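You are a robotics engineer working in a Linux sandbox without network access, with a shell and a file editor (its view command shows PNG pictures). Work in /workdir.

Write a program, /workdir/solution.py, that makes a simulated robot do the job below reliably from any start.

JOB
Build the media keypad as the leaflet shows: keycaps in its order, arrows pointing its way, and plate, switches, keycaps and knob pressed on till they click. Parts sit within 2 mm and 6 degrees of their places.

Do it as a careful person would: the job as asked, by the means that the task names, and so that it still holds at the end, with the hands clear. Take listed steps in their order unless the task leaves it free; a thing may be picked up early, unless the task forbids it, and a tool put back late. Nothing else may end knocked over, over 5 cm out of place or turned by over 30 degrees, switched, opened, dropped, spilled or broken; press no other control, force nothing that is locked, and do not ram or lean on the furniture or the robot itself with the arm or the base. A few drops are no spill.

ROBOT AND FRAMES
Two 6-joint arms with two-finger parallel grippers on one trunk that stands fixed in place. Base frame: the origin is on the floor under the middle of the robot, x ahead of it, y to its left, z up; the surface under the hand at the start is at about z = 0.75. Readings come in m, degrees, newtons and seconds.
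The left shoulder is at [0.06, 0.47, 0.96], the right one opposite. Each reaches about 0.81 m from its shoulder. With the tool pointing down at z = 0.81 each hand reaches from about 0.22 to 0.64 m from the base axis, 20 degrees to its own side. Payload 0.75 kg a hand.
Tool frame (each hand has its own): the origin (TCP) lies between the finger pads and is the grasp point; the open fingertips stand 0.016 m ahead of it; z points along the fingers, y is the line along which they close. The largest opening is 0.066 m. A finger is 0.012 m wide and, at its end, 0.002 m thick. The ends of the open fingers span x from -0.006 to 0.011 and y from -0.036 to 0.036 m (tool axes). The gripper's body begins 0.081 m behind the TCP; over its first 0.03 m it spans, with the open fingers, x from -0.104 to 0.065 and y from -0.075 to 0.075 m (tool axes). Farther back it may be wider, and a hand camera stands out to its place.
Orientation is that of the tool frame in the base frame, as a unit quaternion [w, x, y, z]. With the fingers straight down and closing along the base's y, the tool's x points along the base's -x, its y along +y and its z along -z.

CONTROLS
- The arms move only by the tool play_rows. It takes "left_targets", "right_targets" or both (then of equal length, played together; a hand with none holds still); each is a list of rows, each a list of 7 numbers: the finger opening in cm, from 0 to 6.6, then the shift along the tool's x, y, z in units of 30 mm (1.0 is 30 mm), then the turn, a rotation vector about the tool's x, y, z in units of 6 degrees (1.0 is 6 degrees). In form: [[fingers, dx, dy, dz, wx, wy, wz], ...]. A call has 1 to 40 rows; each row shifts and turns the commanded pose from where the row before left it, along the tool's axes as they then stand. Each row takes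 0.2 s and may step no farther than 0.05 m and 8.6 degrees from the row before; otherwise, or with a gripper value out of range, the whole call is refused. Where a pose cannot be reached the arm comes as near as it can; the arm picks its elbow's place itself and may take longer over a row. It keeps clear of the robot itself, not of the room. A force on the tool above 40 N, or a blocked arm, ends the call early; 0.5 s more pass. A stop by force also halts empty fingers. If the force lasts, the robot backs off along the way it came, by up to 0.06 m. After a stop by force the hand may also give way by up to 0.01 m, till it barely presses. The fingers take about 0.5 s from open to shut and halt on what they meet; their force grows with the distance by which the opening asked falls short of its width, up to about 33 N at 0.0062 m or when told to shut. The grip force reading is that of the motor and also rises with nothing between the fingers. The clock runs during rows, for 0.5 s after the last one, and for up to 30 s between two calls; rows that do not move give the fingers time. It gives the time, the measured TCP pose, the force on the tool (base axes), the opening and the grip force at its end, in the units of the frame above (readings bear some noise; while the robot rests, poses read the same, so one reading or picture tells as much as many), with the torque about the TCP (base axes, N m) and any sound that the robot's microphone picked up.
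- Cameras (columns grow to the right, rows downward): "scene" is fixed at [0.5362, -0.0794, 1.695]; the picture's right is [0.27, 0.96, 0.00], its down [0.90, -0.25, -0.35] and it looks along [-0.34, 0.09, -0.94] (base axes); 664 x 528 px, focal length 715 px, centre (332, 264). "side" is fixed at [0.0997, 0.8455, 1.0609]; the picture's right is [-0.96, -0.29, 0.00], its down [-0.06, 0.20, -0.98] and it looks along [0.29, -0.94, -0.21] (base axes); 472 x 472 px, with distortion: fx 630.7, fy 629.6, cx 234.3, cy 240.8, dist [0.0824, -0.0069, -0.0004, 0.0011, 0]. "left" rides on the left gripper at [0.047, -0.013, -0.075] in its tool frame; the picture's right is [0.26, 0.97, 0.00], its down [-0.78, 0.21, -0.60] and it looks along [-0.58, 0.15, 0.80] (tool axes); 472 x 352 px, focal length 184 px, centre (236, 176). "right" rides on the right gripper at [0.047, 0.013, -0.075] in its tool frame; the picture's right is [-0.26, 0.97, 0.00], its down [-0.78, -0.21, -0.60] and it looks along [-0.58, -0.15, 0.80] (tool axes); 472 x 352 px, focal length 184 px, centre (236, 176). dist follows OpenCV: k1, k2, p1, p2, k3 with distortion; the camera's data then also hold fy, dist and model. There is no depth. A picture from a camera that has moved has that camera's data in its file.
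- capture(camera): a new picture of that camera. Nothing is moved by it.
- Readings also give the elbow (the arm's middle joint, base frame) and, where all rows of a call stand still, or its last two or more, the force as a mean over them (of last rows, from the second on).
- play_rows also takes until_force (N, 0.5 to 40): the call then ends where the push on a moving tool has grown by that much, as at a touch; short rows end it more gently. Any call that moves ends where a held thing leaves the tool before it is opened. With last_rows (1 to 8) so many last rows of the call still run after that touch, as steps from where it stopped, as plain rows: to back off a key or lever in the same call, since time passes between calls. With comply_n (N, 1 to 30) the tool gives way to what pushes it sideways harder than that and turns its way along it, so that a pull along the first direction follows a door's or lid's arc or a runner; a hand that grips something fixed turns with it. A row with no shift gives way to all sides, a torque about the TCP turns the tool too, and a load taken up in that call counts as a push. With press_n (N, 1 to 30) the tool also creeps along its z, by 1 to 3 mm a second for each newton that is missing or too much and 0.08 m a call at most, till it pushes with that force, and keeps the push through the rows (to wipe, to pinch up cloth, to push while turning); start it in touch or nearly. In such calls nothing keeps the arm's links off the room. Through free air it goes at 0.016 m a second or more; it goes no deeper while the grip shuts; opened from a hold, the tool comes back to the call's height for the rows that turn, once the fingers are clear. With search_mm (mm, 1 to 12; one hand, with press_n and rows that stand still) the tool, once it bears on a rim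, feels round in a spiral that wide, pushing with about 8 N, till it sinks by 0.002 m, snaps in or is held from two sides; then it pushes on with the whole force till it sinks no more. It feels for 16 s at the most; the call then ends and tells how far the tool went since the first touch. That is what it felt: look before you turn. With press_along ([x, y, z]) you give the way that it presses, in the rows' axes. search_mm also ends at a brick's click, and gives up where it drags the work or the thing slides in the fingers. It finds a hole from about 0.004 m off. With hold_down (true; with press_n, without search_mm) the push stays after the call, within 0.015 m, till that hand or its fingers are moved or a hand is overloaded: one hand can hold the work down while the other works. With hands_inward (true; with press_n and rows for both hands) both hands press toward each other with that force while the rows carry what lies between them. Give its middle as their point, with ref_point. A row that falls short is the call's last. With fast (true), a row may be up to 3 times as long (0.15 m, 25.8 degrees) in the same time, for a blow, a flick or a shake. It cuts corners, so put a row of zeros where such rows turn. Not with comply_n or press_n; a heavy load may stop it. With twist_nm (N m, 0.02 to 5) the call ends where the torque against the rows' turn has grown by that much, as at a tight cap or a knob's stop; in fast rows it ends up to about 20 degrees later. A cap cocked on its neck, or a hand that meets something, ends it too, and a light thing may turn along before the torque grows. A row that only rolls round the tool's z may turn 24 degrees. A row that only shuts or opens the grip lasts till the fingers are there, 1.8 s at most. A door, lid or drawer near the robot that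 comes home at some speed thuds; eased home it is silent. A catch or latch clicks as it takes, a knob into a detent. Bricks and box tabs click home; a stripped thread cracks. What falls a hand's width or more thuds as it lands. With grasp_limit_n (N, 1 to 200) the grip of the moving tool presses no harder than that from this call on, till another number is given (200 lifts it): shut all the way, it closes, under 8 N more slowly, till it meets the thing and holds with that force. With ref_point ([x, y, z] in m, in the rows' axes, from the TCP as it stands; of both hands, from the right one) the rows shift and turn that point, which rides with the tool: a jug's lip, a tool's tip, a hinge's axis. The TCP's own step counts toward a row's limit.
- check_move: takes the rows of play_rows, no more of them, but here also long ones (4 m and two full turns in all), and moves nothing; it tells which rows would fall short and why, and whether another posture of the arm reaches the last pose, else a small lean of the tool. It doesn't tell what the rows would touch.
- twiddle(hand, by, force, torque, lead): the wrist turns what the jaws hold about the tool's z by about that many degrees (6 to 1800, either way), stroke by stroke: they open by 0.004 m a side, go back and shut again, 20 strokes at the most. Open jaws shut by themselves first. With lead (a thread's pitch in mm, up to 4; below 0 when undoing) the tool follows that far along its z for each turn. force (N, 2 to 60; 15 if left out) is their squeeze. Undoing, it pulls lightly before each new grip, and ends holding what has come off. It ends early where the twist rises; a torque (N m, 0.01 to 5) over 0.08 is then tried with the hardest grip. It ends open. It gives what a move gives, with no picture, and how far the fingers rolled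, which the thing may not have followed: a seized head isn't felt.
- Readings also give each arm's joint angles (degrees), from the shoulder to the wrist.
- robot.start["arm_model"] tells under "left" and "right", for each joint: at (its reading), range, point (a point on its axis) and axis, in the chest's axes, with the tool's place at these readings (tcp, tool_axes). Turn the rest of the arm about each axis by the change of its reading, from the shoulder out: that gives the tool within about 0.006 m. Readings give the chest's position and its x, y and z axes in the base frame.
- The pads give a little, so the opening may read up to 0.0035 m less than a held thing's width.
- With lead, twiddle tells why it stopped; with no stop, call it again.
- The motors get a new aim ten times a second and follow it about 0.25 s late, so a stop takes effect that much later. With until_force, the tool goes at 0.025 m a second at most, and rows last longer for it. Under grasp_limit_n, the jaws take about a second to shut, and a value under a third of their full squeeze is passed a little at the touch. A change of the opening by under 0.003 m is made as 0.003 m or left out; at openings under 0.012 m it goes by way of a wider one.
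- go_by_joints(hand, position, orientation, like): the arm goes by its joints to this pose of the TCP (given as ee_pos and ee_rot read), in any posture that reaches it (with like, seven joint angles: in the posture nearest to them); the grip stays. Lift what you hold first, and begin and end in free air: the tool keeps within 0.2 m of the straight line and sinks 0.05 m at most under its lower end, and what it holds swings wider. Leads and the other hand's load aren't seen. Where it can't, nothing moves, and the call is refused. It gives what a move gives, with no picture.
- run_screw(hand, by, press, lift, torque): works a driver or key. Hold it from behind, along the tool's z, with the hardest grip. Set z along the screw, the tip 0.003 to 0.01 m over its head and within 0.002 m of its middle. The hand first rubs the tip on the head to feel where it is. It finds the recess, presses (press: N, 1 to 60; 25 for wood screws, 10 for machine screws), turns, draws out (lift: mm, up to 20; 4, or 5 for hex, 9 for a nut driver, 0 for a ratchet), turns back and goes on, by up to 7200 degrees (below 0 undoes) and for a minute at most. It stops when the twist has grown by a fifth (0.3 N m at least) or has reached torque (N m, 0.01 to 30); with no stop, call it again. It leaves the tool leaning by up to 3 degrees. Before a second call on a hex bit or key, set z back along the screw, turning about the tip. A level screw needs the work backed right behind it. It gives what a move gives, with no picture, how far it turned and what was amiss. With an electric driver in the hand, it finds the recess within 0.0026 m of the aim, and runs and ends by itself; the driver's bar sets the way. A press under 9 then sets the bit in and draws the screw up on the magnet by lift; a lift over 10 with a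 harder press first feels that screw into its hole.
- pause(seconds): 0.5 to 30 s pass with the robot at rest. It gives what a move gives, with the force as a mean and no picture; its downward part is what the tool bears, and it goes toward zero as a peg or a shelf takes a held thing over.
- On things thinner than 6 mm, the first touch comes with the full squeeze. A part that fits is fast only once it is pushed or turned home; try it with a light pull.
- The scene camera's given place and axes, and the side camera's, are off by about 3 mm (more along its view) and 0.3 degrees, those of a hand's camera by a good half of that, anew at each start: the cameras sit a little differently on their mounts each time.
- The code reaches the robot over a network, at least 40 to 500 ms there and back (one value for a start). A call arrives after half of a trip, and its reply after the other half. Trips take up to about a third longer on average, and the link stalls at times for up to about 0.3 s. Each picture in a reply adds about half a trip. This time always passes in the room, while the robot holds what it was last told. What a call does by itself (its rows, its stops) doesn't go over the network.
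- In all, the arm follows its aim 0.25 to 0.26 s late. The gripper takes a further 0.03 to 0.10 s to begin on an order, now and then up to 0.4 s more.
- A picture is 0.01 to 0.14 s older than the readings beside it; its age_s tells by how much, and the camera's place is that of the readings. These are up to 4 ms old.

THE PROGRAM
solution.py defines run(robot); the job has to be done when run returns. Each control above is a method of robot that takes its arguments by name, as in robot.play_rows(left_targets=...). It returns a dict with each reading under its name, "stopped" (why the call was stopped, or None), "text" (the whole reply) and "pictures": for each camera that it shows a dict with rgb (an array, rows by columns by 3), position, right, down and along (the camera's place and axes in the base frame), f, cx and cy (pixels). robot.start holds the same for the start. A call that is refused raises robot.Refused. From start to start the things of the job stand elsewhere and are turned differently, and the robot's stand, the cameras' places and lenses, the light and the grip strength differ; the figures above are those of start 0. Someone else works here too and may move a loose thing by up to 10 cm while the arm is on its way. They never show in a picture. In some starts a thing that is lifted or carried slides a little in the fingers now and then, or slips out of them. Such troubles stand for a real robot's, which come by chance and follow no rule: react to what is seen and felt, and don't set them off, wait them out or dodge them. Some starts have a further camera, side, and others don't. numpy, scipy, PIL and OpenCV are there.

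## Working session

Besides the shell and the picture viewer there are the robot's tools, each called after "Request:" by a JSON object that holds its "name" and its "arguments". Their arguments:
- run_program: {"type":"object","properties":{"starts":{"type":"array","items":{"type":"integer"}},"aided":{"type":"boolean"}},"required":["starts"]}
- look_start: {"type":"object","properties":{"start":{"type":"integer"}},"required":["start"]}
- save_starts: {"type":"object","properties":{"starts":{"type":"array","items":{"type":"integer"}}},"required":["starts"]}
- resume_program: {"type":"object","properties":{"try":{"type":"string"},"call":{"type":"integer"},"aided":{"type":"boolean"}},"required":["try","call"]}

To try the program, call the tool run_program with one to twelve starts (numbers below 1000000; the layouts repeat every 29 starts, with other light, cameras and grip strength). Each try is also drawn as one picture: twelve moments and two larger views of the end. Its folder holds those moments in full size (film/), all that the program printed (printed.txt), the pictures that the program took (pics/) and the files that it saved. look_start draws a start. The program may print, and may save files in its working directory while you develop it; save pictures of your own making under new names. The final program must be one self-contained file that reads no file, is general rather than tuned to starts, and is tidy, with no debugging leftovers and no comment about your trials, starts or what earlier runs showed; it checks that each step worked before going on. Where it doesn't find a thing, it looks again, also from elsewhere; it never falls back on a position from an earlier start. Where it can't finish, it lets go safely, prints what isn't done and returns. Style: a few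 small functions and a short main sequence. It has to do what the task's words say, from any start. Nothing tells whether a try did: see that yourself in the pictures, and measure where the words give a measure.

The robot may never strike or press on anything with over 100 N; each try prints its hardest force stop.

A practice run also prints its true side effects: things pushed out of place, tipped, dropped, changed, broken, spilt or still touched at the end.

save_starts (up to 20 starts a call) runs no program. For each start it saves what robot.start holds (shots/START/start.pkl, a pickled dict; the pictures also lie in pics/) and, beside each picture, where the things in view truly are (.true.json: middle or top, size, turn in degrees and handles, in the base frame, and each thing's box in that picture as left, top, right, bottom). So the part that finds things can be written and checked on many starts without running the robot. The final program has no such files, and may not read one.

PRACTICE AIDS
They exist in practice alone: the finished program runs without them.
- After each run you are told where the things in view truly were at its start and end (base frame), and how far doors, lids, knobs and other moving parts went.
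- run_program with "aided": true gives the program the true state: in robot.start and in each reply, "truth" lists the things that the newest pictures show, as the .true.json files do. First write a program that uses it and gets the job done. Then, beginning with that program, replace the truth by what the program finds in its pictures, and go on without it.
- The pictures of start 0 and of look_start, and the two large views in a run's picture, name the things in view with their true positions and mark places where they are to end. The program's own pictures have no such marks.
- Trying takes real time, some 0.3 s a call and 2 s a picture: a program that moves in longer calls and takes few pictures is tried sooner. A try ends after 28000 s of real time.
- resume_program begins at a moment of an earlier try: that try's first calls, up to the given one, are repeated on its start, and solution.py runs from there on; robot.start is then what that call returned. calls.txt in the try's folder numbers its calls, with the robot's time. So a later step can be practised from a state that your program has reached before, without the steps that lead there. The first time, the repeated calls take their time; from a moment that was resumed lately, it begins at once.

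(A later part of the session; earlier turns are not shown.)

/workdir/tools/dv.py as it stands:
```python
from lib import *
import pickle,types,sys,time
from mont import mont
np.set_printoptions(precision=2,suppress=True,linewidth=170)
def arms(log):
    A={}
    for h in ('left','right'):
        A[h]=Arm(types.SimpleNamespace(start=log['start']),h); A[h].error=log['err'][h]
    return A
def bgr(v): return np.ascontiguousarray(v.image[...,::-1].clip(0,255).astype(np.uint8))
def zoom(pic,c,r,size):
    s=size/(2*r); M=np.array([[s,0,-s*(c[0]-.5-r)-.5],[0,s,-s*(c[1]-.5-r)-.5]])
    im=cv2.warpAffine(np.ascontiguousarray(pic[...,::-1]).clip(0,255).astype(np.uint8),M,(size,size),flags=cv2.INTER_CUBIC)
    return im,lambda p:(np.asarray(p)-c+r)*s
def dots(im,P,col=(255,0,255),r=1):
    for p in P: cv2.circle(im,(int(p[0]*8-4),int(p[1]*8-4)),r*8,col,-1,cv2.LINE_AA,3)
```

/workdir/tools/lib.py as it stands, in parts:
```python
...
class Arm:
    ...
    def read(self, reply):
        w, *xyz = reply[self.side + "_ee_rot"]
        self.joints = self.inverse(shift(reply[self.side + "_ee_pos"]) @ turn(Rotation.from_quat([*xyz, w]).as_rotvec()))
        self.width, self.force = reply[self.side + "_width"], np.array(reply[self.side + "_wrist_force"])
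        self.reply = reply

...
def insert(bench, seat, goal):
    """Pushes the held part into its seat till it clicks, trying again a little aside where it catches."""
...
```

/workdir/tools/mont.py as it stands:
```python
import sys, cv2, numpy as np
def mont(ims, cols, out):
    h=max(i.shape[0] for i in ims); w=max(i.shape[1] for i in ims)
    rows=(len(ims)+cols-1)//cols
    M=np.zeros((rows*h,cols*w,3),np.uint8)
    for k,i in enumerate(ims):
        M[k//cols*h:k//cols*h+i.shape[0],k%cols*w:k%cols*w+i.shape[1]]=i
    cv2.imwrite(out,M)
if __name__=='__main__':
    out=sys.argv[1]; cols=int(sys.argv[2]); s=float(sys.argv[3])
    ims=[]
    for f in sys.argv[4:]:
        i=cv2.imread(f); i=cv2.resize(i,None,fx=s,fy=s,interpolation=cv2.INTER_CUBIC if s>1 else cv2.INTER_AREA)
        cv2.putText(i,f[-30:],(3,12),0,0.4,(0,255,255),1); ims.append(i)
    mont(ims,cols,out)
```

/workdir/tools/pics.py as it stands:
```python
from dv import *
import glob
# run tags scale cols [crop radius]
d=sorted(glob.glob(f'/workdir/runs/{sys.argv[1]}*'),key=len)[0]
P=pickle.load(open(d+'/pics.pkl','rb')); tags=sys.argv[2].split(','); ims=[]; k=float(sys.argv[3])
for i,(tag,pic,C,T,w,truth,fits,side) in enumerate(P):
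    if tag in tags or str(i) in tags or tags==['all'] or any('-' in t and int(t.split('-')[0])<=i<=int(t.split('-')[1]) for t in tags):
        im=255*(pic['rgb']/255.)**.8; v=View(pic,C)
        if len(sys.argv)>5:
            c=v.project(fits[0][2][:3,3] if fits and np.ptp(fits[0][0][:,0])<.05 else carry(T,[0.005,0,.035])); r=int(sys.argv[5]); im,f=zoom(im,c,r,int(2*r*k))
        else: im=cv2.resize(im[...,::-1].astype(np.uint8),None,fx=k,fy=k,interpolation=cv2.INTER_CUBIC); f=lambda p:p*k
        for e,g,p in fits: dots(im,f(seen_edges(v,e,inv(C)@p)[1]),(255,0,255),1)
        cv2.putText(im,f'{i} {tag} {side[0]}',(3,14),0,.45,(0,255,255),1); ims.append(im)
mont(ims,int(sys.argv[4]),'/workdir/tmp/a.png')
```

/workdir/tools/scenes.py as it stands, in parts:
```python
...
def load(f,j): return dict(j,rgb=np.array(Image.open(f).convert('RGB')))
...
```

```bash
cd /workdir && awk '/DROPPED yellow/{f=1} f{n++} n>70&&n<90{print}' runs/058_start24/out.txt | cut -c1-150; echo ======; grep -n -B14 -A6 '!! 673' runs/058_start227/out.txt | cut -c1-190; echo =====; grep -n -B14 -A8 '!! 477' runs/058_start24/out.txt | cut -c1-190
```

```text
    push 14 [-1.0 4.4 9.4 -1.0 -0.3 0.1] F [ 1.9 -1.9  3.8]
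    push 20 [-1.1 4.5 10.7 -1.1 -0.2 0.1] F [-1.7  2.2  6.3]
    push 26 [-1.1 4.1 10.9 -1.0 -0.4 0.1] F [ 5.6 -5.6 15.1]
    push 32 [-1.1 4.4 11.0 -1.0 -0.4 0.1] F [ 4.2 -4.5 19.5]
    push 38 [-1.1 4.2 11.0 -0.9 -0.6 0.2] F [ 4.5 -4.  25.7]
    push 44 [-1.1 4.4 11.0 -1.0 -0.5 0.2] F [ 1.9 -2.1 30.3]
    !! 1157 [] stopped in row 3 (left hand): the force on the tool passed its limit at 40 N (the readings are from after the stop); the commanded pose
    push 0 [1.3 -0.5 -1.5 0.2 0.1 0.1] F [-0.7 -0.9 -5.7]
  < put_right True
 > fit_small #1159 t1691  white keycap 3.050
  > inspect #1159 t1691  Thing(None [ 486. -131.  767.])
   pic185 white  0.76 T1 | white  0.75 T0 | white  0.75 T0 | switch 0.62 T0 | switch 0.62 T0
  < Thing(white keycap [ 485. -132.  766.] T1) True
  > choose_grasp #1169 t1707  Thing(white keycap [ 485. -132.  766.] T1) 0
  < choose_grasp right [0.7 0.0 20.9 0.0 170.0 0.0] 0.384
  > pick_up #1169 t1707  right Thing(white keycap [ 485. -132.  766.] T1)
   reach_for pic186 q0.37 [0.3 -0.1 -0.1 0.2 0.3 -0.2]
   settle 1 [0.5 0.2 -0.2 0.1 0.4 -0.0]
   slide [-2.8 -0.9 -2.2 0.1 -0.7 0.1] F [-1.7 -1.3  2.3]
======
329-   pic85 white  0.42 T179 | white  0.42 T179 | white  0.34 T0 | white  0.33 T0 | white  0.26 T178
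330-   pic86 white  0.43 T179 | white  0.41 T179 | white  0.34 T0 | white  0.34 T0 | white  0.29 T100
331-   pic86 white  0.35 T179 | white  0.35 T179 | white  0.33 T0 | white  0.33 T0 | white  0.22 T177
332-  < Thing(white keycap [385. -80. 766.] T179) True
333-  > put_right #654 t1007  switch
334-   > tip_off #654 t1007  -2.000
335-    > take_big #654 t1007  keypad
336-     > measure_big #654 t1007  keypad
337-      measure_big pic91 q0.70 [0.2 0.4 -0.7 -0.2 -0.2 0.1]
338-      measure_big pic91 q0.45 [-0.2 -0.4 -0.8 -0.0 0.1 0.1]
339-     settle 3 [-0.1 -0.1 0.4 0.2 -0.1 -0.3]
340-     slide [-0.9 -0.8 1.1 0.5 -0.3 0.1] F [-3.3  2.5  4.3]
341-     width 0.0458
342-    < take_big [422.0 130.6 761.0 0.0 0.0 27.8]
343:    !! 673 [] stopped in row 3 (left hand): the force on the tool passed its limit at 40 N (the readings are from after the stop); the commanded pose is now the measured one [-7.1, 9.2, 
344-    TROUBLE the left arm was stopped: stopped in row 3 (left hand): the force on the tool passed its limit at 40 N (the readings are from after the stop); the commanded pose is now the m
345- > recover #673 t1039 
346-  > free_hands #673 t1039 
347-   !! 674 [] stopped in row 3 (left hand): the force on the tool passed its limit at 40 N (the readings are from after the stop); the commanded pose is now the measured one [-0.5, -0.2, 
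348-   TROUBLE the left arm was stopped: stopped in row 3 (left hand): the force on the tool passed its limit at 40 N (the readings are from after the stop); the commanded pose is now the me
349- > recover #674 t1040 
=====
234-   pic82 white  0.37 T179 | white  0.37 T179 | white  0.36 T0 | white  0.36 T0 | white  0.25 T99
235-   pic83 white  0.42 T179 | white  0.42 T179 | white  0.34 T0 | white  0.34 T0 | white  0.28 T99
236-   pic83 white  0.38 T179 | white  0.38 T179 | white  0.35 T0 | white  0.34 T0 | white  0.31 T100
237-  < Thing(white keycap [ 380. -117.  766.] T179) True
238-  > put_right #459 t681  switch
239-   > tip_off #459 t681  2.000
240-    > take_big #459 t681  keypad
241-     > measure_big #459 t681  keypad
242-      measure_big pic84 q0.67 [-0.3 0.1 -0.4 -0.0 -0.3 0.1]
243-      measure_big pic84 q0.41 [0.3 -0.1 -0.3 0.1 0.2 0.1]
244-     settle 2 [0.7 -0.3 1.1 -0.1 0.3 0.1]
245-     slide [0.2 1.0 -1.2 -0.4 0.1 -0.0] F [-3.   2.1  3. ]
246-     width 0.0456
247-    < take_big [418.8 128.9 761.0 -0.0 -0.0 -152.1]
248:    !! 477 [] stopped in row 3 (left hand): the force on the tool passed its limit at 40 N (the readings are from after the stop); the commanded pose is now the measured one [-4.1, 3.9, 
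249-    TROUBLE the left arm was stopped: stopped in row 3 (left hand): the force on the tool passed its limit at 40 N (the readings are from after the stop); the commanded pose is now the m
250- > recover #477 t715 
251-  > free_hands #477 t715 
252-   !! 478 [] stopped in row 3 (left hand): the force on the tool passed its limit at 40 N (the readings are from after the stop); the commanded pose is now the measured one [0.1, -2.0, -
253-   TROUBLE the left arm was stopped: stopped in row 3 (left hand): the force on the tool passed its limit at 40 N (the readings are from after the stop); the commanded pose is now the me
254- > recover #478 t716 
255-  > free_hands #478 t716 
256-   > lay_down #479 t718  keypad
```

```bash
cd /workdir && awk '/DROPPED switch/{f=1} f{print; n++} n>50{exit}' runs/058_start28/out.txt | cut -c1-170; cat tools/t_land.py | head -30
```

```text
   DROPPED switch
   TROUBLE dropped switch
 > recover #173 t225 
  > free_hands #173 t225 
  > survey #176 t228 
  < survey 
 > fit_small #183 t236  switch -54.100
  > inspect #183 t236  Thing(None [488.  87. 767.])
   pic22 white  1.10 T0 | white  1.10 T0 | white  0.90 T0 | white  0.88 T1 | white  0.81 T3
  < Thing(white keycap [488.  84. 766.] T0) True
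  > inspect #190 t247  Thing(None [287.  42. 767.])
   pic24 switch 0.78 T0 | switch 0.78 T0 | switch 0.61 T0 | switch 0.61 T0 | switch 0.61 T0
  < Thing(switch [286.  40. 768.] T0) True
  > inspect #196 t255  Thing(None [261.  -9. 756.])
   pic26 switch 0.82 T0 | switch 0.82 T0 | switch 0.66 T1 | switch 0.66 T1 | switch 0.66 T1
  < Thing(switch [261. -12. 757.] T0) True
  > inspect #202 t263  Thing(None [386. 167. 767.])
   pic28 switch 0.78 T0 | switch 0.78 T0 | switch 0.62 T1 | switch 0.62 T0 | switch 0.62 T0
  < Thing(switch [386. 165. 768.] T0) True
  > inspect #208 t271  Thing(None [295. 119. 767.])
   pic30 switch 0.83 T0 | switch 0.83 T0 | switch 0.66 T1 | switch 0.65 T1 | switch 0.65 T1
  < Thing(switch [294. 117. 768.] T0) True
  > inspect #214 t279  Thing(None [330. 164. 767.])
   pic32 red ke 1.23 T0 | red ke 1.23 T0 | red ke 1.03 T0 | red ke 1.03 T0 | red ke 1.00 T1
  < Thing(red keycap [333. 162. 766.] T0) True
  > survey #220 t287 
  < survey 
  > inspect #224 t295  Thing(None [488.  87. 767.])
   pic35 white  1.08 T0 | white  1.08 T0 | white  0.87 T0 | white  0.87 T1 | white  0.87 T0
  < Thing(white keycap [488.  84. 766.] T0) True
  > inspect #231 t306  Thing(None [287.  42. 767.])
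   pic37 switch 0.79 T0 | switch 0.79 T0 | switch 0.62 T0 | switch 0.62 T0 | switch 0.62 T0
  < Thing(switch [286.  41. 768.] T0) True
  > inspect #237 t314  Thing(None [261.  -9. 756.])
   pic39 switch 0.82 T0 | switch 0.82 T0 | switch 0.65 T3 | switch 0.64 T3 | switch 0.64 T3
  < Thing(switch [261. -13. 757.] T0) True
  > inspect #243 t322  Thing(None [386. 167. 767.])
   pic41 switch 0.80 T0 | switch 0.80 T0 | switch 0.64 T0 | switch 0.63 T0 | switch 0.63 T0
  < Thing(switch [386. 165. 768.] T0) True
  > inspect #249 t330  Thing(None [295. 119. 767.])
   pic43 switch 0.81 T0 | switch 0.81 T0 | switch 0.66 T1 | switch 0.66 T1 | switch 0.65 T1
  < Thing(switch [294. 117. 768.] T0) True
  > inspect #255 t338  Thing(None [330. 164. 767.])
   pic45 red ke 1.19 T0 | red ke 1.19 T1 | red ke 1.01 T2 | red ke 1.01 T2 | red ke 1.00 T2
  < Thing(red keycap [333. 162. 766.] T0) True
  > inspect #286 t377  Thing(None [332.  32. 767.])
   pic54 white  0.34 T179 | white  0.32 T179 | white  0.30 T0 | white  0.30 T0 | white  0.23 T99
   pic54 white  0.41 T179 | white  0.41 T179 | white  0.32 T0 | white  0.32 T0 | white  0.25 T178
   pic55 white  0.35 T179 | white  0.34 T179 | white  0.26 T0 | white  0.24 T0 | white  0.24 T100
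   pic55 white  0.36 T179 | white  0.35 T179 | white  0.26 T0 | white  0.26 T0 | white  0.20 T179
   pic56 white  0.36 T179 | white  0.36 T179 | white  0.28 T0 | white  0.26 T100 | white  0.26 T100
from dv import *
import glob,re
for d in sorted(glob.glob('/workdir/runs/0[345]*')):
    try: L=open(d+'/out.txt').read().split('\n')
    except Exception: continue
    ev=[]; stack=[]; ns=0
    for l in L:
        ind=len(l)-len(l.lstrip()); m=re.match(r' *> (\w+) #(\d+) t\d+ *(.*)',l)
        if m:
            stack=[s for s in stack if s[0]<ind]+[(ind,m[1],m[3][:22])]
            if m[1]=='survey': ns+=1
        if 'TROUBLE' in l and re.search('left the tool|dropped|is not in the',l):
            ev.append((ns,[s[1] for s in stack if s[0]<ind][-1],stack[0][2] or stack[0][1],re.search('left the tool|dropped|is not in the',l)[0]))
    ev=[e for e in ev if not e[2].startswith('fit_') and e[1] not in('tip_off','lay_down','take_big')]
    if not ev: continue
    try: P=[p for p in pickle.load(open(d+'/pics.pkl','rb')) if p[0]=='scene']
    except Exception: continue
    for ns,fn,what,how in ev:
        on=''
        if ns+1<len(P) and P[ns+1][5]:
            T=P[ns+1][5]; pl=[t for t in T if 'switch plate' in t['name']]
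            if pl:
                F=inv(flat(*pl[0]['centre'],pl[0]['yaw']*DEG))
                for t in T:
                    if re.search('key switch|keycap|knob',t['name']) and t['centre'][2]>.775:
                        c=carry(F,t['centre'])/MM
                        if not(min(abs(c[0]-np.r_[KEY_X,KNOB_X]))<1 and abs(c[1])<1 and t.get('tilt',0)<3 and abs(c[2]-{'key s':5,'keyca':13,'knurl':12}[t['name'][:5]])<1.5): on+=' ON %s %s T%d'%(t['name'][:7],c.round(),t.get('tilt',0))
        else: on='?'
        print(d[14:].replace('_start','/'),fn,what[:14],'|',how[:7],on)
```

```bash
cd /workdir && sed -n 165,186p runs/058_start28/calls.txt | cut -c1-200; grep -n '!!' runs/058_start28/out.txt | head -5 | cut -c1-200; ls runs/058_start28/film; grep -n -B12 'DROPPED switch' runs/058_start28/out.txt | cut -c1-150
```

```text
165 216.3 s play_rows
166 217.6 s play_rows
167 218.7 s play_rows
168 219.7 s play_rows
169 219.7 s capture
170 222.8 s play_rows
171 223.6 s go_by_joints
172 224.3 s play_rows
173 225.3 s play_rows
174 226.1 s play_rows
175 227.2 s play_rows
176 228.4 s play_rows
177 231.5 s play_rows
178 232.2 s go_by_joints
179 233.6 s go_by_joints
180 234.4 s play_rows
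181 235.2 s go_by_joints
182 236.0 s go_by_joints
183 236.1 s capture
184 237.8 s go_by_joints
185 243.0 s play_rows
186 243.8 s go_by_joints
61:   !! 120 ['heard: snap'] None [0.8, -1.9, 25.3]
166:    !! 353 ['heard: thud'] None [10.6, -2.7, -10.4]
00_0s.png
01_92s.png
02_191s.png
03_441s.png
04_704s.png
05_949s.png
06_1286s.png
07_1587s.png
08_1921s.png
09_2131s.png
10_2280s.png
11_2595s.png
83-  > inspect #154 t204  Thing(switch [378. 228. 769.])
84-   pic17 switch 0.79 T0 | switch 0.79 T0 | switch 0.64 T2 | switch 0.63 T2 | switch 0.63 T2
85-  < Thing(switch [378. 227. 768.] T0) True
86-  > choose_grasp #160 t209  Thing(switch [378. 227. 768.] T0) 3
87-  < choose_grasp left [-0.0 -3.5 23.8 127.3 127.3 -0.0] 0.090
88-  > pick_up #160 t209  left Thing(switch [378. 227. 768.] T0)
89-   reach_for pic18 q0.47 [0.4 0.5 0.0 -0.1 -0.0 -0.1]
90-   settle 1 [0.3 0.7 0.8 -0.0 0.1 0.1]
91-   slide [-0.6 0.3 -0.8 -0.2 0.1 0.1] F [ 1.8 -0.1  3.1]
92-   width 0.0132
93-   measure_held pic19 q0.39 [0.1 -0.8 -0.1 -1.1 -0.0 -0.1]
94-  > insert #169 t220 
95:   DROPPED switch
```

```bash
cd /workdir && sed -n 155,172p runs/058_start28/out.txt | cut -c1-150; sed -n 345,356p runs/058_start28/calls.txt; cd tools && python3 pics.py 058_start28 19,20,21,22 1 2
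```

```text
  < Thing(white keycap [329.  -1. 772.] T179) True
  > put_right #335 t471  switch
   > tip_off #335 t471  2.000
    > take_big #335 t471  keypad
     > measure_big #335 t471  keypad
      measure_big pic64 q0.61 [0.5 -0.0 -0.2 -0.1 -0.1 0.1]
      measure_big pic64 q0.40 [-0.5 -0.0 -0.2 0.1 0.1 0.1]
     settle 2 [-0.7 0.5 1.4 0.0 -0.0 0.0]
     slide [-0.5 -0.3 -0.2 0.1 0.0 -0.0] F [-5.2  3.8  3.1]
     width 0.0458
    < take_big [438.8 214.8 761.0 0.0 0.0 89.9]
    !! 353 ['heard: thud'] None [10.6, -2.7, -10.4]
    > lay_down #356 t514  keypad
     lay_down pic65 q0.74 [-0.2 0.1 -0.4 -0.6 -0.2 -0.1]
     > lower #360 t522 left 6
      settle 9 [-0.7 0.9 1.5 -0.2 -0.2 -0.1]
      slide [-0.1 -0.6 -2.4 0.3 -0.0 0.1] F [-4.1  4.1 -2.5]
      slide [0.5 -1.6 -4.0 0.5 0.1 0.1] F [-2.6  0.5 -3.5]
345 484.9 s play_rows
346 486.5 s play_rows
347 488.3 s play_rows
348 489.5 s play_rows
349 491.0 s play_rows
350 492.1 s play_rows
351 495.2 s play_rows
352 496.0 s go_by_joints
353 502.0 s play_rows
354 506.8 s play_rows
355 507.6 s go_by_joints
356 513.6 s play_rows
```

```bash
cd /workdir && sed -n 470,484p runs/058_start24/calls.txt; sed -n 256,275p runs/058_start24/out.txt | cut -c1-150; echo ====; awk '/DROPPED red/{f=1} f{print}' runs/058_start227/out.txt | grep -v 'pic[0-9]* [a-z]* .*|' | grep -v 'inspect\|Thing' | cut -c1-130 | head -120
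```

```text
470 704.7 s play_rows
471 706.4 s play_rows
472 707.6 s play_rows
473 708.6 s play_rows
474 709.9 s play_rows
475 712.6 s play_rows
476 713.4 s go_by_joints
477 715.0 s play_rows
478 716.3 s play_rows
479 717.5 s play_rows
480 720.8 s play_rows
481 721.6 s go_by_joints
482 722.4 s play_rows
483 722.7 s capture
484 724.4 s play_rows
   > lay_down #479 t718  keypad
    lay_down pic85 q0.30 [0.7 -0.1 -0.4 -0.6 0.8 0.0]
    > lower #483 t722 left 6
     settle 9 [-0.7 1.0 0.4 -0.1 -0.0 -0.2]
     slide [0.6 2.4 -4.1 -0.6 0.4 -0.0] F [ 6.1 -5.7 -5.9]
     slide [1.6 3.2 -8.3 -1.0 0.7 -0.0] F [ 2.8 -3.4 -4.1]
    < lower [ 2.1 -2.8  7.3]
    lay_down pic86 q0.64 [-0.5 -0.1 0.7 0.4 -0.4 0.4]
    > lower #496 t741 left 6
     settle 1 [0.5 -0.1 -0.0 -0.2 0.0 0.1]
     slide [-0.6 0.7 -4.6 -0.1 0.2 0.1] F [-2.9  2.  -6.2]
     slide [0.4 2.5 -8.9 -0.6 0.5 0.1] F [-4.2  3.  -2.8]
    < lower [ 0.8 -2.4  7.9]
    lay_down pic87 q0.64 [0.0 -0.1 -0.1 -0.2 -0.1 -0.0]
    > lower #501 t748 left 6
     settle 6 [0.5 -0.0 -0.8 -0.2 0.0 0.2]
     slide [-1.2 0.4 -3.6 0.0 -0.1 0.1] F [-6.5  6.9 -3. ]
     slide [1.6 1.8 -5.8 -0.4 0.6 0.1] F [ 1.2 -1.2 -2.5]
    < lower [ 1.9 -1.4  4.8]
    lay_down pic88 q0.64 [0.0 0.0 -0.1 0.0 -0.2 -0.0]
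====
   DROPPED red keycap
   TROUBLE dropped red keycap
 > recover #1144 t1768 
  > free_hands #1144 t1768 
  > survey #1147 t1773 
  < survey 
 > fit_small #1154 t1780  red keycap 22.100
  > survey #1158 t1786 
  < survey 
  > put_right #1209 t1843  red keycap
   > tip_off #1209 t1843  2.000
    > take_big #1209 t1843  keypad
     > measure_big #1209 t1843  keypad
      measure_big pic174 q0.69 [-0.2 0.4 -0.6 0.0 0.0 0.0]
      measure_big pic174 q0.36 [0.4 -0.5 0.1 -0.0 -0.3 0.0]
     settle 3 [0.0 -0.0 0.3 -0.0 0.3 -0.0]
     slide [-0.9 -0.4 -0.5 0.4 -0.1 -0.0] F [-11.2   8.4   2.7]
     width 0.0458
    < take_big [429.7 122.3 761.0 -0.0 -0.0 -137.2]
    !! 1228 [] stopped in row 3 (left hand): the force on the tool passed its limit at 40 N (the readings are from after the stop)
    TROUBLE the left arm was stopped: stopped in row 3 (left hand): the force on the tool passed its limit at 40 N (the readings a
 > recover #1228 t1873 
  > free_hands #1228 t1873 
   > lay_down #1229 t1875  keypad
    !! 1230 [] stopped in row 2 (left hand): the force on the tool passed its limit at 40 N (the readings are from after the stop)
    TROUBLE the left arm was stopped: stopped in row 2 (left hand): the force on the tool passed its limit at 40 N (the readings a
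 > recover #1230 t1876 
  > free_hands #1230 t1876 
   !! 1231 [] stopped in row 3 (left hand): the force on the tool passed its limit at 40 N (the readings are from after the stop);
   TROUBLE the left arm was stopped: stopped in row 3 (left hand): the force on the tool passed its limit at 40 N (the readings ar
 > recover #1231 t1877 
  > free_hands #1231 t1877 
   > lay_down #1232 t1878  keypad
    !! 1233 [] stopped in row 2 (left hand): the force on the tool passed its limit at 40 N (the readings are from after the stop)
    TROUBLE the left arm was stopped: stopped in row 2 (left hand): the force on the tool passed its limit at 40 N (the readings a
 > recover #1233 t1880 
  > free_hands #1233 t1880 
   > lay_down #1234 t1881  keypad
    lay_down pic175 q0.29 [1.9 0.3 0.3 0.3 0.4 -0.4]
    > lower #1238 t1886 left 6
     settle 9 [-1.1 -1.3 2.1 0.1 -0.2 -0.3]
     slide [-0.0 -1.7 -2.7 0.3 0.1 -0.0] F [-8.2  8.6 -6.2]
     slide [1.2 0.1 -7.7 -0.2 0.4 -0.0] F [-4.3  4.3 -3.8]
    < lower [1.2 0.2 6.7]
    lay_down pic176 q0.60 [-2.7 -0.4 -0.3 -0.1 0.2 0.6]
    > lower #1251 t1904 left 6
     settle 1 [-0.1 -0.3 -1.3 0.2 0.0 0.1]
     slide [1.2 1.6 -5.8 -0.5 0.4 0.0] F [-2.6  1.3 -3.8]
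    < lower [ 1.5 -1.3  9.9]
    lay_down pic177 q0.61 [-0.0 0.0 -0.0 0.1 -0.0 0.0]
    > lower #1255 t1909 left 6
     settle 8 [0.1 -0.5 -1.2 0.1 0.0 0.1]
     slide [-1.1 -0.4 -1.2 0.1 -0.3 0.0] F [-6.   5.  -3.5]
     slide [1.5 0.4 -3.1 -0.1 0.4 -0.3] F [ 0.4 -0.1 -3.4]
    < lower [ 1.5 -0.1  2.1]
  > survey #1268 t1928 
  < survey 
 > fit_small #1275 t1938  red keycap 22.100
  > survey #1279 t1944 
  < survey 
  > put_right #1327 t1996  red keycap
   > tip_off #1327 t1996  -2.000
    > take_big #1327 t1996  keypad
     > measure_big #1327 t1996  keypad
      measure_big pic194 q0.67 [2.0 -0.3 -0.2 0.0 0.1 0.3]
      measure_big pic194 q0.36 [-1.7 0.3 -0.3 -0.0 -0.8 0.1]
     settle 6 [-0.3 -0.9 0.8 0.1 -0.0 -0.2]
     slide [-1.0 -1.9 1.8 0.5 -0.3 0.1] F [-8.2  8.1  2.9]
     width 0.0458
    < take_big [429.7 122.3 761.0 0.0 0.0 42.8]
    !! 1349 [] stopped in row 4 (left hand): the force on the tool passed its limit at 40 N (the readings are from after the stop)
    TROUBLE the left arm was stopped: stopped in row 4 (left hand): the force on the tool passed its limit at 40 N (the readings a
 > recover #1349 t2032 
  > free_hands #1349 t2032 
   > lay_down #1350 t2033  keypad
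    lay_down pic195 q0.57 [-0.7 0.2 -2.4 0.4 4.4 0.3]
    > lower #1354 t2038 left 6
     settle 9 [-1.0 0.2 0.5 0.2 -0.0 0.2]
     slide [-0.1 0.8 -3.6 -0.3 -0.2 -0.4] F [-3.8  3.9 -4.7]
     slide [1.8 1.6 -6.0 -0.6 0.2 -0.1] F [-1.7  2.7 -3.5]
    < lower [ 1.7 -1.3  5.1]
    lay_down pic196 q0.57 [0.1 0.1 0.3 0.1 -0.5 0.0]
    > lower #1367 t2057 left 6
     settle 4 [0.3 0.1 -0.5 -0.0 0.0 -0.1]
     slide [2.0 2.1 -4.9 -0.5 0.4 0.1] F [-4.2  3.9 -3.6]
    < lower [ 2.  -1.7  9.1]
    lay_down pic197 q0.58 [-0.1 0.0 -0.1 0.1 0.2 -0.0]
    > lower #1374 t2066 left 6
     settle 3 [-0.1 0.1 0.5 0.1 0.3 0.0]
     slide [-1.2 0.6 -4.1 -0.2 -0.2 -0.1] F [-2.3  1.8 -4.3]
     slide [-0.2 0.1 -3.5 0.1 0.1 0.1] F [-7.8  8.1 -2.7]
    < lower [-0.4 -0.1  2.5]
  > survey #1382 t2078 
  < survey 
 > fit_small #1389 t2088  red keycap 22.100
  > survey #1393 t2094 
  < survey 
  > put_right #1441 t2145  red keycap
   > tip_off #1441 t2145  2.000
    > take_big #1441 t2145  keypad
     > measure_big #1441 t2145  keypad
      measure_big pic214 q0.68 [-0.1 -1.0 0.1 0.1 0.1 0.0]
      measure_big pic214 q0.35 [0.3 1.0 0.0 0.1 -0.4 -0.0]
     settle 9 [-0.8 -0.6 1.6 -0.1 -0.1 0.0]
     slide [-1.0 -1.7 2.2 0.4 -0.3 0.2] F [-10.    8.7   2.3]
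     width 0.0458
    < take_big [429.7 122.3 761.0 -0.0 -0.0 -137.2]
    !! 1466 [] stopped in row 3 (left hand): the force on the tool passed its limit at 40 N (the readings are from after the stop)
    TROUBLE the left arm was stopped: stopped in row 3 (left hand): the force on the tool passed its limit at 40 N (the readings a
 > recover #1466 t2186 
  > free_hands #1466 t2186 
   !! 1467 [] stopped in row 3 (left hand): the force on the tool passed its limit at 40 N (the readings are from after the stop);
   TROUBLE the left arm was stopped: stopped in row 3 (left hand): the force on the tool passed its limit at 40 N (the readings ar
 > free_hands #1467 t2187 
 end #1467 t2187 cpu 142 pics 215
```

```bash
cd /workdir && cat > solution.py <<'E'
def run(robot):
    s = robot.start
    print({k: s[k] for k in s if k.startswith('left')})
    for rows in ([[0,0,0,0,0,0,0]]*2, [[0,0,0,-.3,0,0,0]], [[0,0,0,-.3,0,0,0]]):
        r = robot.play_rows(left_targets=rows)
        print(r['left_wrist_force'], r['left_wrist_torque'], r['stopped'])
E
```

```text
(no output)
```

Request:
{"name": "resume_program", "arguments": {"try": "058_start24", "call": 477, "aided": true}}

```text
start 24: the program ran to its end; ended at 718 s after 3 calls; force stops 1, the hardest at 40 N; side effects: kp case is still touched; picture: runs/059_start24/film.png
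truly, at the start (base frame, m): keypad case middle [0.439, 0.12, 0.774], turned 12.0 degrees; keypad circuit board middle [0.491, 0.255, 0.779], turned -92.0 degrees; switch plate middle [0.402, 0.258, 0.771], turned -92.0 degrees; key switch middle [0.321, 0.103, 0.758], turned 161.0 degrees; key switch middle [0.421, 0.022, 0.768], turned -138.0 degrees; key switch middle [0.452, -0.153, 0.768], turned 88.0 degrees; key switch middle [0.408, -0.026, 0.768], turned -38.0 degrees; key switch middle [0.349, -0.06, 0.768], turned 107.0 degrees; keycap middle [0.381, 0.038, 0.765], turned -180.0 degrees; keycap middle [0.373, -0.218, 0.765], turned 102.0 degrees; keycap middle [0.404, -0.263, 0.754], turned 55.0 degrees; keycap middle [0.487, -0.134, 0.765], turned 112.0 degrees; keycap middle [0.344, -0.122, 0.765], turned -132.0 degrees; knurled knob middle [0.315, -0.198, 0.76], turned 85.0 degrees; project board middle [0.439, 0.061, 0.759], turned -92.0 degrees; leaflet middle [0.668, 0.06, 0.883], turned -90.0 degrees
truly, at the end (base frame, m): keypad case middle [0.429, 0.029, 0.776], turned 92.0 degrees; keypad circuit board middle [0.428, 0.029, 0.792], turned 92.0 degrees; switch plate middle [0.429, 0.029, 0.786], turned 93.0 degrees; key switch middle [0.431, -0.025, 0.791], turned 92.0 degrees; key switch middle [0.43, -0.006, 0.791], turned 93.0 degrees; key switch middle [0.452, -0.153, 0.768], turned 88.0 degrees; key switch middle [0.439, 0.004, 0.835], turned -93.0 degrees; key switch middle [0.349, -0.06, 0.768], turned 107.0 degrees; keycap middle [0.381, 0.038, 0.765], turned -180.0 degrees; keycap middle [0.373, -0.218, 0.765], turned 102.0 degrees; keycap middle [0.404, -0.263, 0.754], turned 55.0 degrees; keycap middle [0.487, -0.134, 0.765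], turned 112.0 degrees; keycap middle [0.344, -0.122, 0.765], turned -132.0 degrees; knurled knob middle [0.315, -0.198, 0.76], turned 85.0 degrees; project board middle [0.439, 0.061, 0.759], turned -92.0 degrees; leaflet middle [0.668, 0.06, 0.883], turned -90.0 degrees
{'left_ee_pos': [0.4303, 0.0485, 0.7862], 'left_ee_rot': [0.003, 0.688, 0.725, 0.045], 'left_wrist_force': [-3.8, 3.1, -3.2], 'left_wrist_torque': [0.06, 0.07, 0.07], 'left_width': 0.0456, 'left_grasp_force': 33.0, 'left_joint angles': [50.5, 54.6, 0.0, 54.8, -5.5, 70.9, -34.8], 'left_elbow': [0.237, 0.2539, 1.0849], "left joints allow a turn about the tool's z of": [140.0, -210.0]}
[9.8, -13.2, -4.8] [-0.07, 0.08, 0.08] None
[12.7, -16.7, -9.7] [-0.25, -0.13, 0.11] None
[12.9, -15.4, -13.0] [0.0, 0.0, 0.13] None
```

View /workdir/runs/059_start24/film.png

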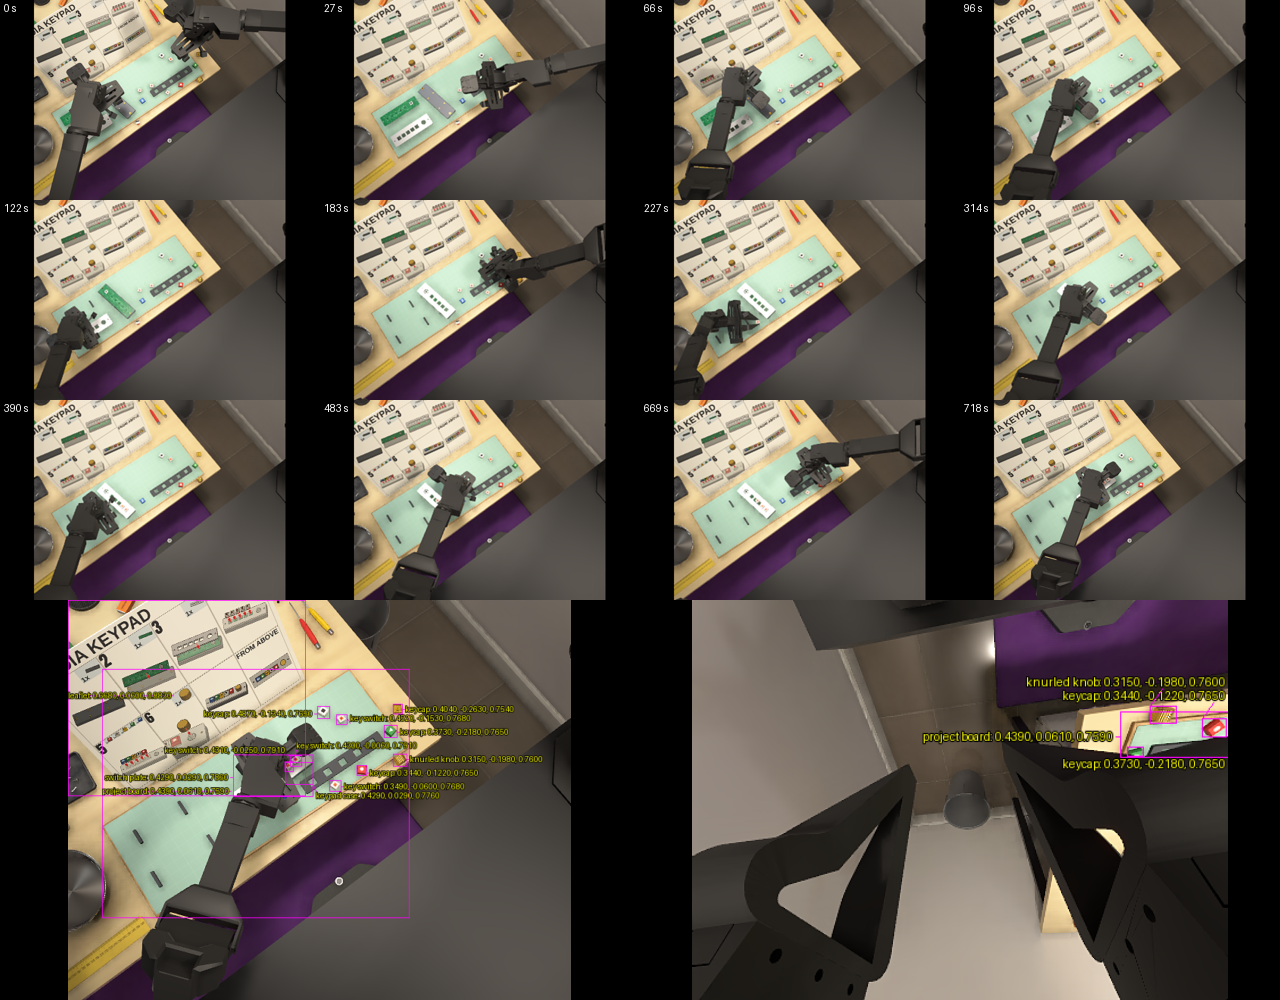

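```bash
cd /workdir && awk '/DROPPED red/{f=1} f{print}' runs/058_start59/out.txt | grep -v 'settle\|slide\|push\|measure_big\|lower\|lay_down pic' | cut -c1-150 | head -110
```

```text
   DROPPED red keycap
   TROUBLE dropped red keycap
 > recover #1213 t2026 
  > free_hands #1213 t2026 
  > survey #1216 t2030 
  < survey 
 > fit_small #1223 t2038  red keycap 22.100
  > inspect #1223 t2038  Thing(None [304. 117. 767.])
   pic162 red ke 1.29 T0 | red ke 1.29 T0 | red ke 1.10 T0 | red ke 1.10 T0 | red ke 1.09 T0
  < Thing(red keycap [304. 117. 766.] T0) True
  > choose_grasp #1230 t2051  Thing(red keycap [304. 117. 766.] T0) 0
  < choose_grasp left [-0.8 0.0 20.9 0.0 165.0 0.0] 4.371
  > pick_up #1230 t2051  left Thing(red keycap [304. 117. 766.] T0)
   reach_for pic163 q0.72 [-0.2 0.4 -0.0 -0.2 0.3 -0.2]
   width 0.017
   measure_held pic164 q0.66 [1.1 0.3 0.5 -0.3 2.8 0.1]
  > insert #1240 t2065 
   measure_held pic165 q0.62 [-0.3 -0.1 0.2 -0.5 0.4 -0.4]
   line_up pic165 q0.59 [0.1 0.2 -0.1 0.0 -0.2 0.0]
   TROUBLE the red keycap has turned in the fingers
 > recover #1244 t2071 
  > free_hands #1244 t2071 
   > set_down #1245 t2072  left
   < set_down Thing(red keycap [302.  -1. 767.])
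  > survey #1256 t2093 
  < survey 
 > fit_small #1263 t2102  red keycap 22.100
  > inspect #1263 t2102  Thing(None [303.  -0. 767.])
   pic168 red ke 1.29 T0 | red ke 1.29 T0 | red ke 1.09 T0 | red ke 1.09 T0 | red ke 1.07 T0
  < Thing(red keycap [301.  -1. 766.] T0) True
  > choose_grasp #1270 t2113  Thing(red keycap [301.  -1. 766.] T0) 0
  < choose_grasp left [0.0 3.5 18.0 -127.3 127.3 0.0] 0.407
  > pick_up #1270 t2113  left Thing(red keycap [301.  -1. 766.] T0)
   reach_for pic169 q0.68 [-0.4 -0.3 0.0 -0.1 -0.5 -0.2]
   width 0.017
   measure_held pic170 q0.62 [-0.1 0.5 -1.3 -3.5 -0.1 -0.0]
  > insert #1280 t2130 
   measure_held pic171 q0.57 [0.0 0.2 0.3 3.9 -0.1 -0.0]
   line_up pic171 q0.72 [-0.1 -0.4 0.1 -0.2 -0.0 0.0]
   !! 1296 ['heard: snap'] None [-2.1, 1.3, 7.3]
 > fit_small #1299 t2160  knob 52
  > survey #1299 t2160 
  < survey 
  > put_right #1338 t2206  knob
   > tip_off #1338 t2206  -2.000
    > take_big #1338 t2206  keypad
     width 0.0457
    < take_big [301.3 72.2 761.0 0.0 0.0 29.6]
    > lay_down #1358 t2248  keypad
    > survey #1373 t2271 
    < survey 
  < put_right False
  TROUBLE a knob is missing
 > recover #1395 t2307 
  > free_hands #1395 t2307 
  > survey #1397 t2309 
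  < survey 
 > fit_small #1404 t2318  knob 52
  > survey #1404 t2318 
  < survey 
  > put_right #1440 t2359  knob
   > tip_off #1440 t2359  2.000
    > take_big #1440 t2359  keypad
     width 0.0457
    < take_big [299.2 71.1 761.0 -0.0 -0.0 -149.6]
    > lay_down #1462 t2408  keypad
    > survey #1519 t2498 
    < survey 
  < put_right False
  TROUBLE a knob is missing
 > recover #1537 t2527 
  > free_hands #1537 t2527 
  > survey #1539 t2529 
  < survey 
 > fit_small #1546 t2539  knob 52
  > survey #1546 t2539 
  < survey 
  > put_right #1582 t2581  knob
   > tip_off #1582 t2581  -2.000
    > take_big #1582 t2581  keypad
     width 0.0457
    < take_big [299.3 67.4 761.0 -0.0 -0.0 -149.1]
    > lay_down #1604 t2630  keypad
    > survey #1621 t2659 
    < survey 
  < put_right False
  TROUBLE a knob is missing
 > recover #1645 t2699 
  > free_hands #1645 t2699 
  > survey #1647 t2701 
  < survey 
 > fit_small #1654 t2711  knob 52
  > survey #1654 t2711 
  < survey 
  > put_right #1690 t2752  knob
   > tip_off #1690 t2752  2.000
    > take_big #1690 t2752  keypad
     width 0.0457
    < take_big [325.7 73.3 761.0 -0.0 -0.0 -178.6]
    > lay_down #1713 t2806  keypad
     TROUBLE the keypad is not in the left hand as it should be
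 > recover #1716 t2810 
  > free_hands #1716 t2810 
  > find_big #1719 t2814  keypad
   > survey #1719 t2814 
   < survey 
  > survey #1730 t2841 
  < survey 
 > fit_small #1734 t2849  knob 52
  > inspect #1734 t2849  Thing(None [ 310. -162.  767.])
```

```bash
cd /workdir && cat > tools/t_push.py <<'E'
import glob,re,numpy as np,collections
R=collections.defaultdict(list)
for d in sorted(glob.glob('/workdir/runs/0[45]*')):
    try: L=open(d+'/out.txt').read().split('\n')
    except Exception: continue
    ctx=None;kind='plate';cur=[];click=False
    for l in L:
        m=re.match(r' *> (\w+) #\d+ t\d+ *(.*)',l)
        if m:
            if m[1]=='fit_small': kind=m[2].split()[0] if 'keycap' not in m[2] else 'cap'
            if m[1]=='fit_plate': kind='plate'
            if m[1] in('insert','press_on'): ctx=m[1]
        if 'snap' in l and (cur or True): click=True
        m=re.match(r' *push (\d+) \[(.*?)\]',l)
        if m:
            v=[float(x) for x in m[2].split()]
            if m[1]=='0':
                if cur: R[ctx,kind,click].append(max(cur))
                cur=[]
            else: cur.append(v[2])
        elif 'snap' not in l and '!!' not in l: click=False
for k,v in sorted(R.items()): print(k,len(v),np.percentile(v,[0,10,50,90,99,100]).round(1))
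E
python3 tools/t_push.py
```

```text
('insert', 'cap', False) 8 [0.2 0.6 1.2 3.2 6.1 6.4]
('insert', 'cap', True) 136 [0.9 1.1 1.6 2.3 4.2 4.5]
('insert', 'knob', False) 10 [0.1 1.5 3.2 3.9 5.1 5.2]
('insert', 'knob', True) 18 [0.6 1.4 2.  4.6 6.  6.3]
('insert', 'switch', False) 24 [-0.2  0.1  0.3  1.2  2.3  2.4]
('insert', 'switch', True) 137 [-0.1  0.7  1.   1.4  2.8  3.5]
('press_on', 'cap', False) 2 [ 7.3  7.7  9.2 10.6 11.  11. ]
('press_on', 'cap', True) 7 [0.8 0.9 1.3 1.6 1.6 1.6]
('press_on', 'knob', True) 10 [1.  1.2 1.4 1.8 1.9 1.9]
('press_on', 'plate', False) 3 [0.4 0.4 0.4 1.  1.1 1.1]
('press_on', 'plate', True) 45 [0.8 1.  1.4 2.  2.7 3.1]
('press_on', 'switch', False) 2 [0.2 0.3 0.6 1.  1.1 1.1]
('press_on', 'switch', True) 23 [0.7 0.8 1.  1.4 1.7 1.8]
```

```bash
cd /workdir/tools && cat > /tmp/k.py <<'E'
import sys; sys.path.insert(0,'/workdir/tools')
from dv import *
P=pickle.load(open('/workdir/runs/058_start59/pics.pkl','rb'))
last=None
for i,p in enumerate(P):
    if p[5]:
        k=[t for t in p[5] if 'knob' in t['name']]
        s=(tuple(np.round(k[0]['centre'],2)),round(k[0].get('tilt',0),-1)) if k else None
        if s!=last and (p[0]=='scene' or k): print(i,p[0],s, k and k[0].get('box')); last=s
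print(len(P))
E
python3 /tmp/k.py; cat pics.py
```

```text
0 scene ((np.float64(0.36), np.float64(-0.02), np.float64(0.77)), 0) None
220 lay_down ((np.float64(0.31), np.float64(0.02), np.float64(0.77)), 0) None
236 scene ((np.float64(0.31), np.float64(-0.16), np.float64(0.77)), 0) None
242 pick_up ((np.float64(0.3), np.float64(-0.16), np.float64(0.8)), 0) None
243 inspect ((np.float64(0.35), np.float64(0.03), np.float64(0.77)), 0) None
246 pick_up ((np.float64(0.35), np.float64(0.03), np.float64(0.8)), 0) None
247 insert ((np.float64(0.29), np.float64(0.08), np.float64(0.82)), 10) None
249
from dv import *
import glob
# run tags scale cols [crop radius]
d=sorted(glob.glob(f'/workdir/runs/{sys.argv[1]}*'),key=len)[0]
P=pickle.load(open(d+'/pics.pkl','rb')); tags=sys.argv[2].split(','); ims=[]; k=float(sys.argv[3])
for i,(tag,pic,C,T,w,truth,fits,side) in enumerate(P):
    if tag in tags or str(i) in tags or tags==['all'] or any('-' in t and int(t.split('-')[0])<=i<=int(t.split('-')[1]) for t in tags):
        im=255*(pic['rgb']/255.)**.8; v=View(pic,C)
        if len(sys.argv)>5:
            c=v.project(fits[0][2][:3,3] if fits and np.ptp(fits[0][0][:,0])<.05 else carry(T,[0.005,0,.035])); r=int(sys.argv[5]); im,f=zoom(im,c,r,int(2*r*k))
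        else: im=cv2.resize(im[...,::-1].astype(np.uint8),None,fx=k,fy=k,interpolation=cv2.INTER_CUBIC); f=lambda p:p*k
        for e,g,p in fits: dots(im,f(seen_edges(v,e,inv(C)@p)[1]),(255,0,255),1)
        cv2.putText(im,f'{i} {tag} {side[0]}',(3,14),0,.45,(0,255,255),1); ims.append(im)
mont(ims,int(sys.argv[4]),'/workdir/tmp/a.png')
```

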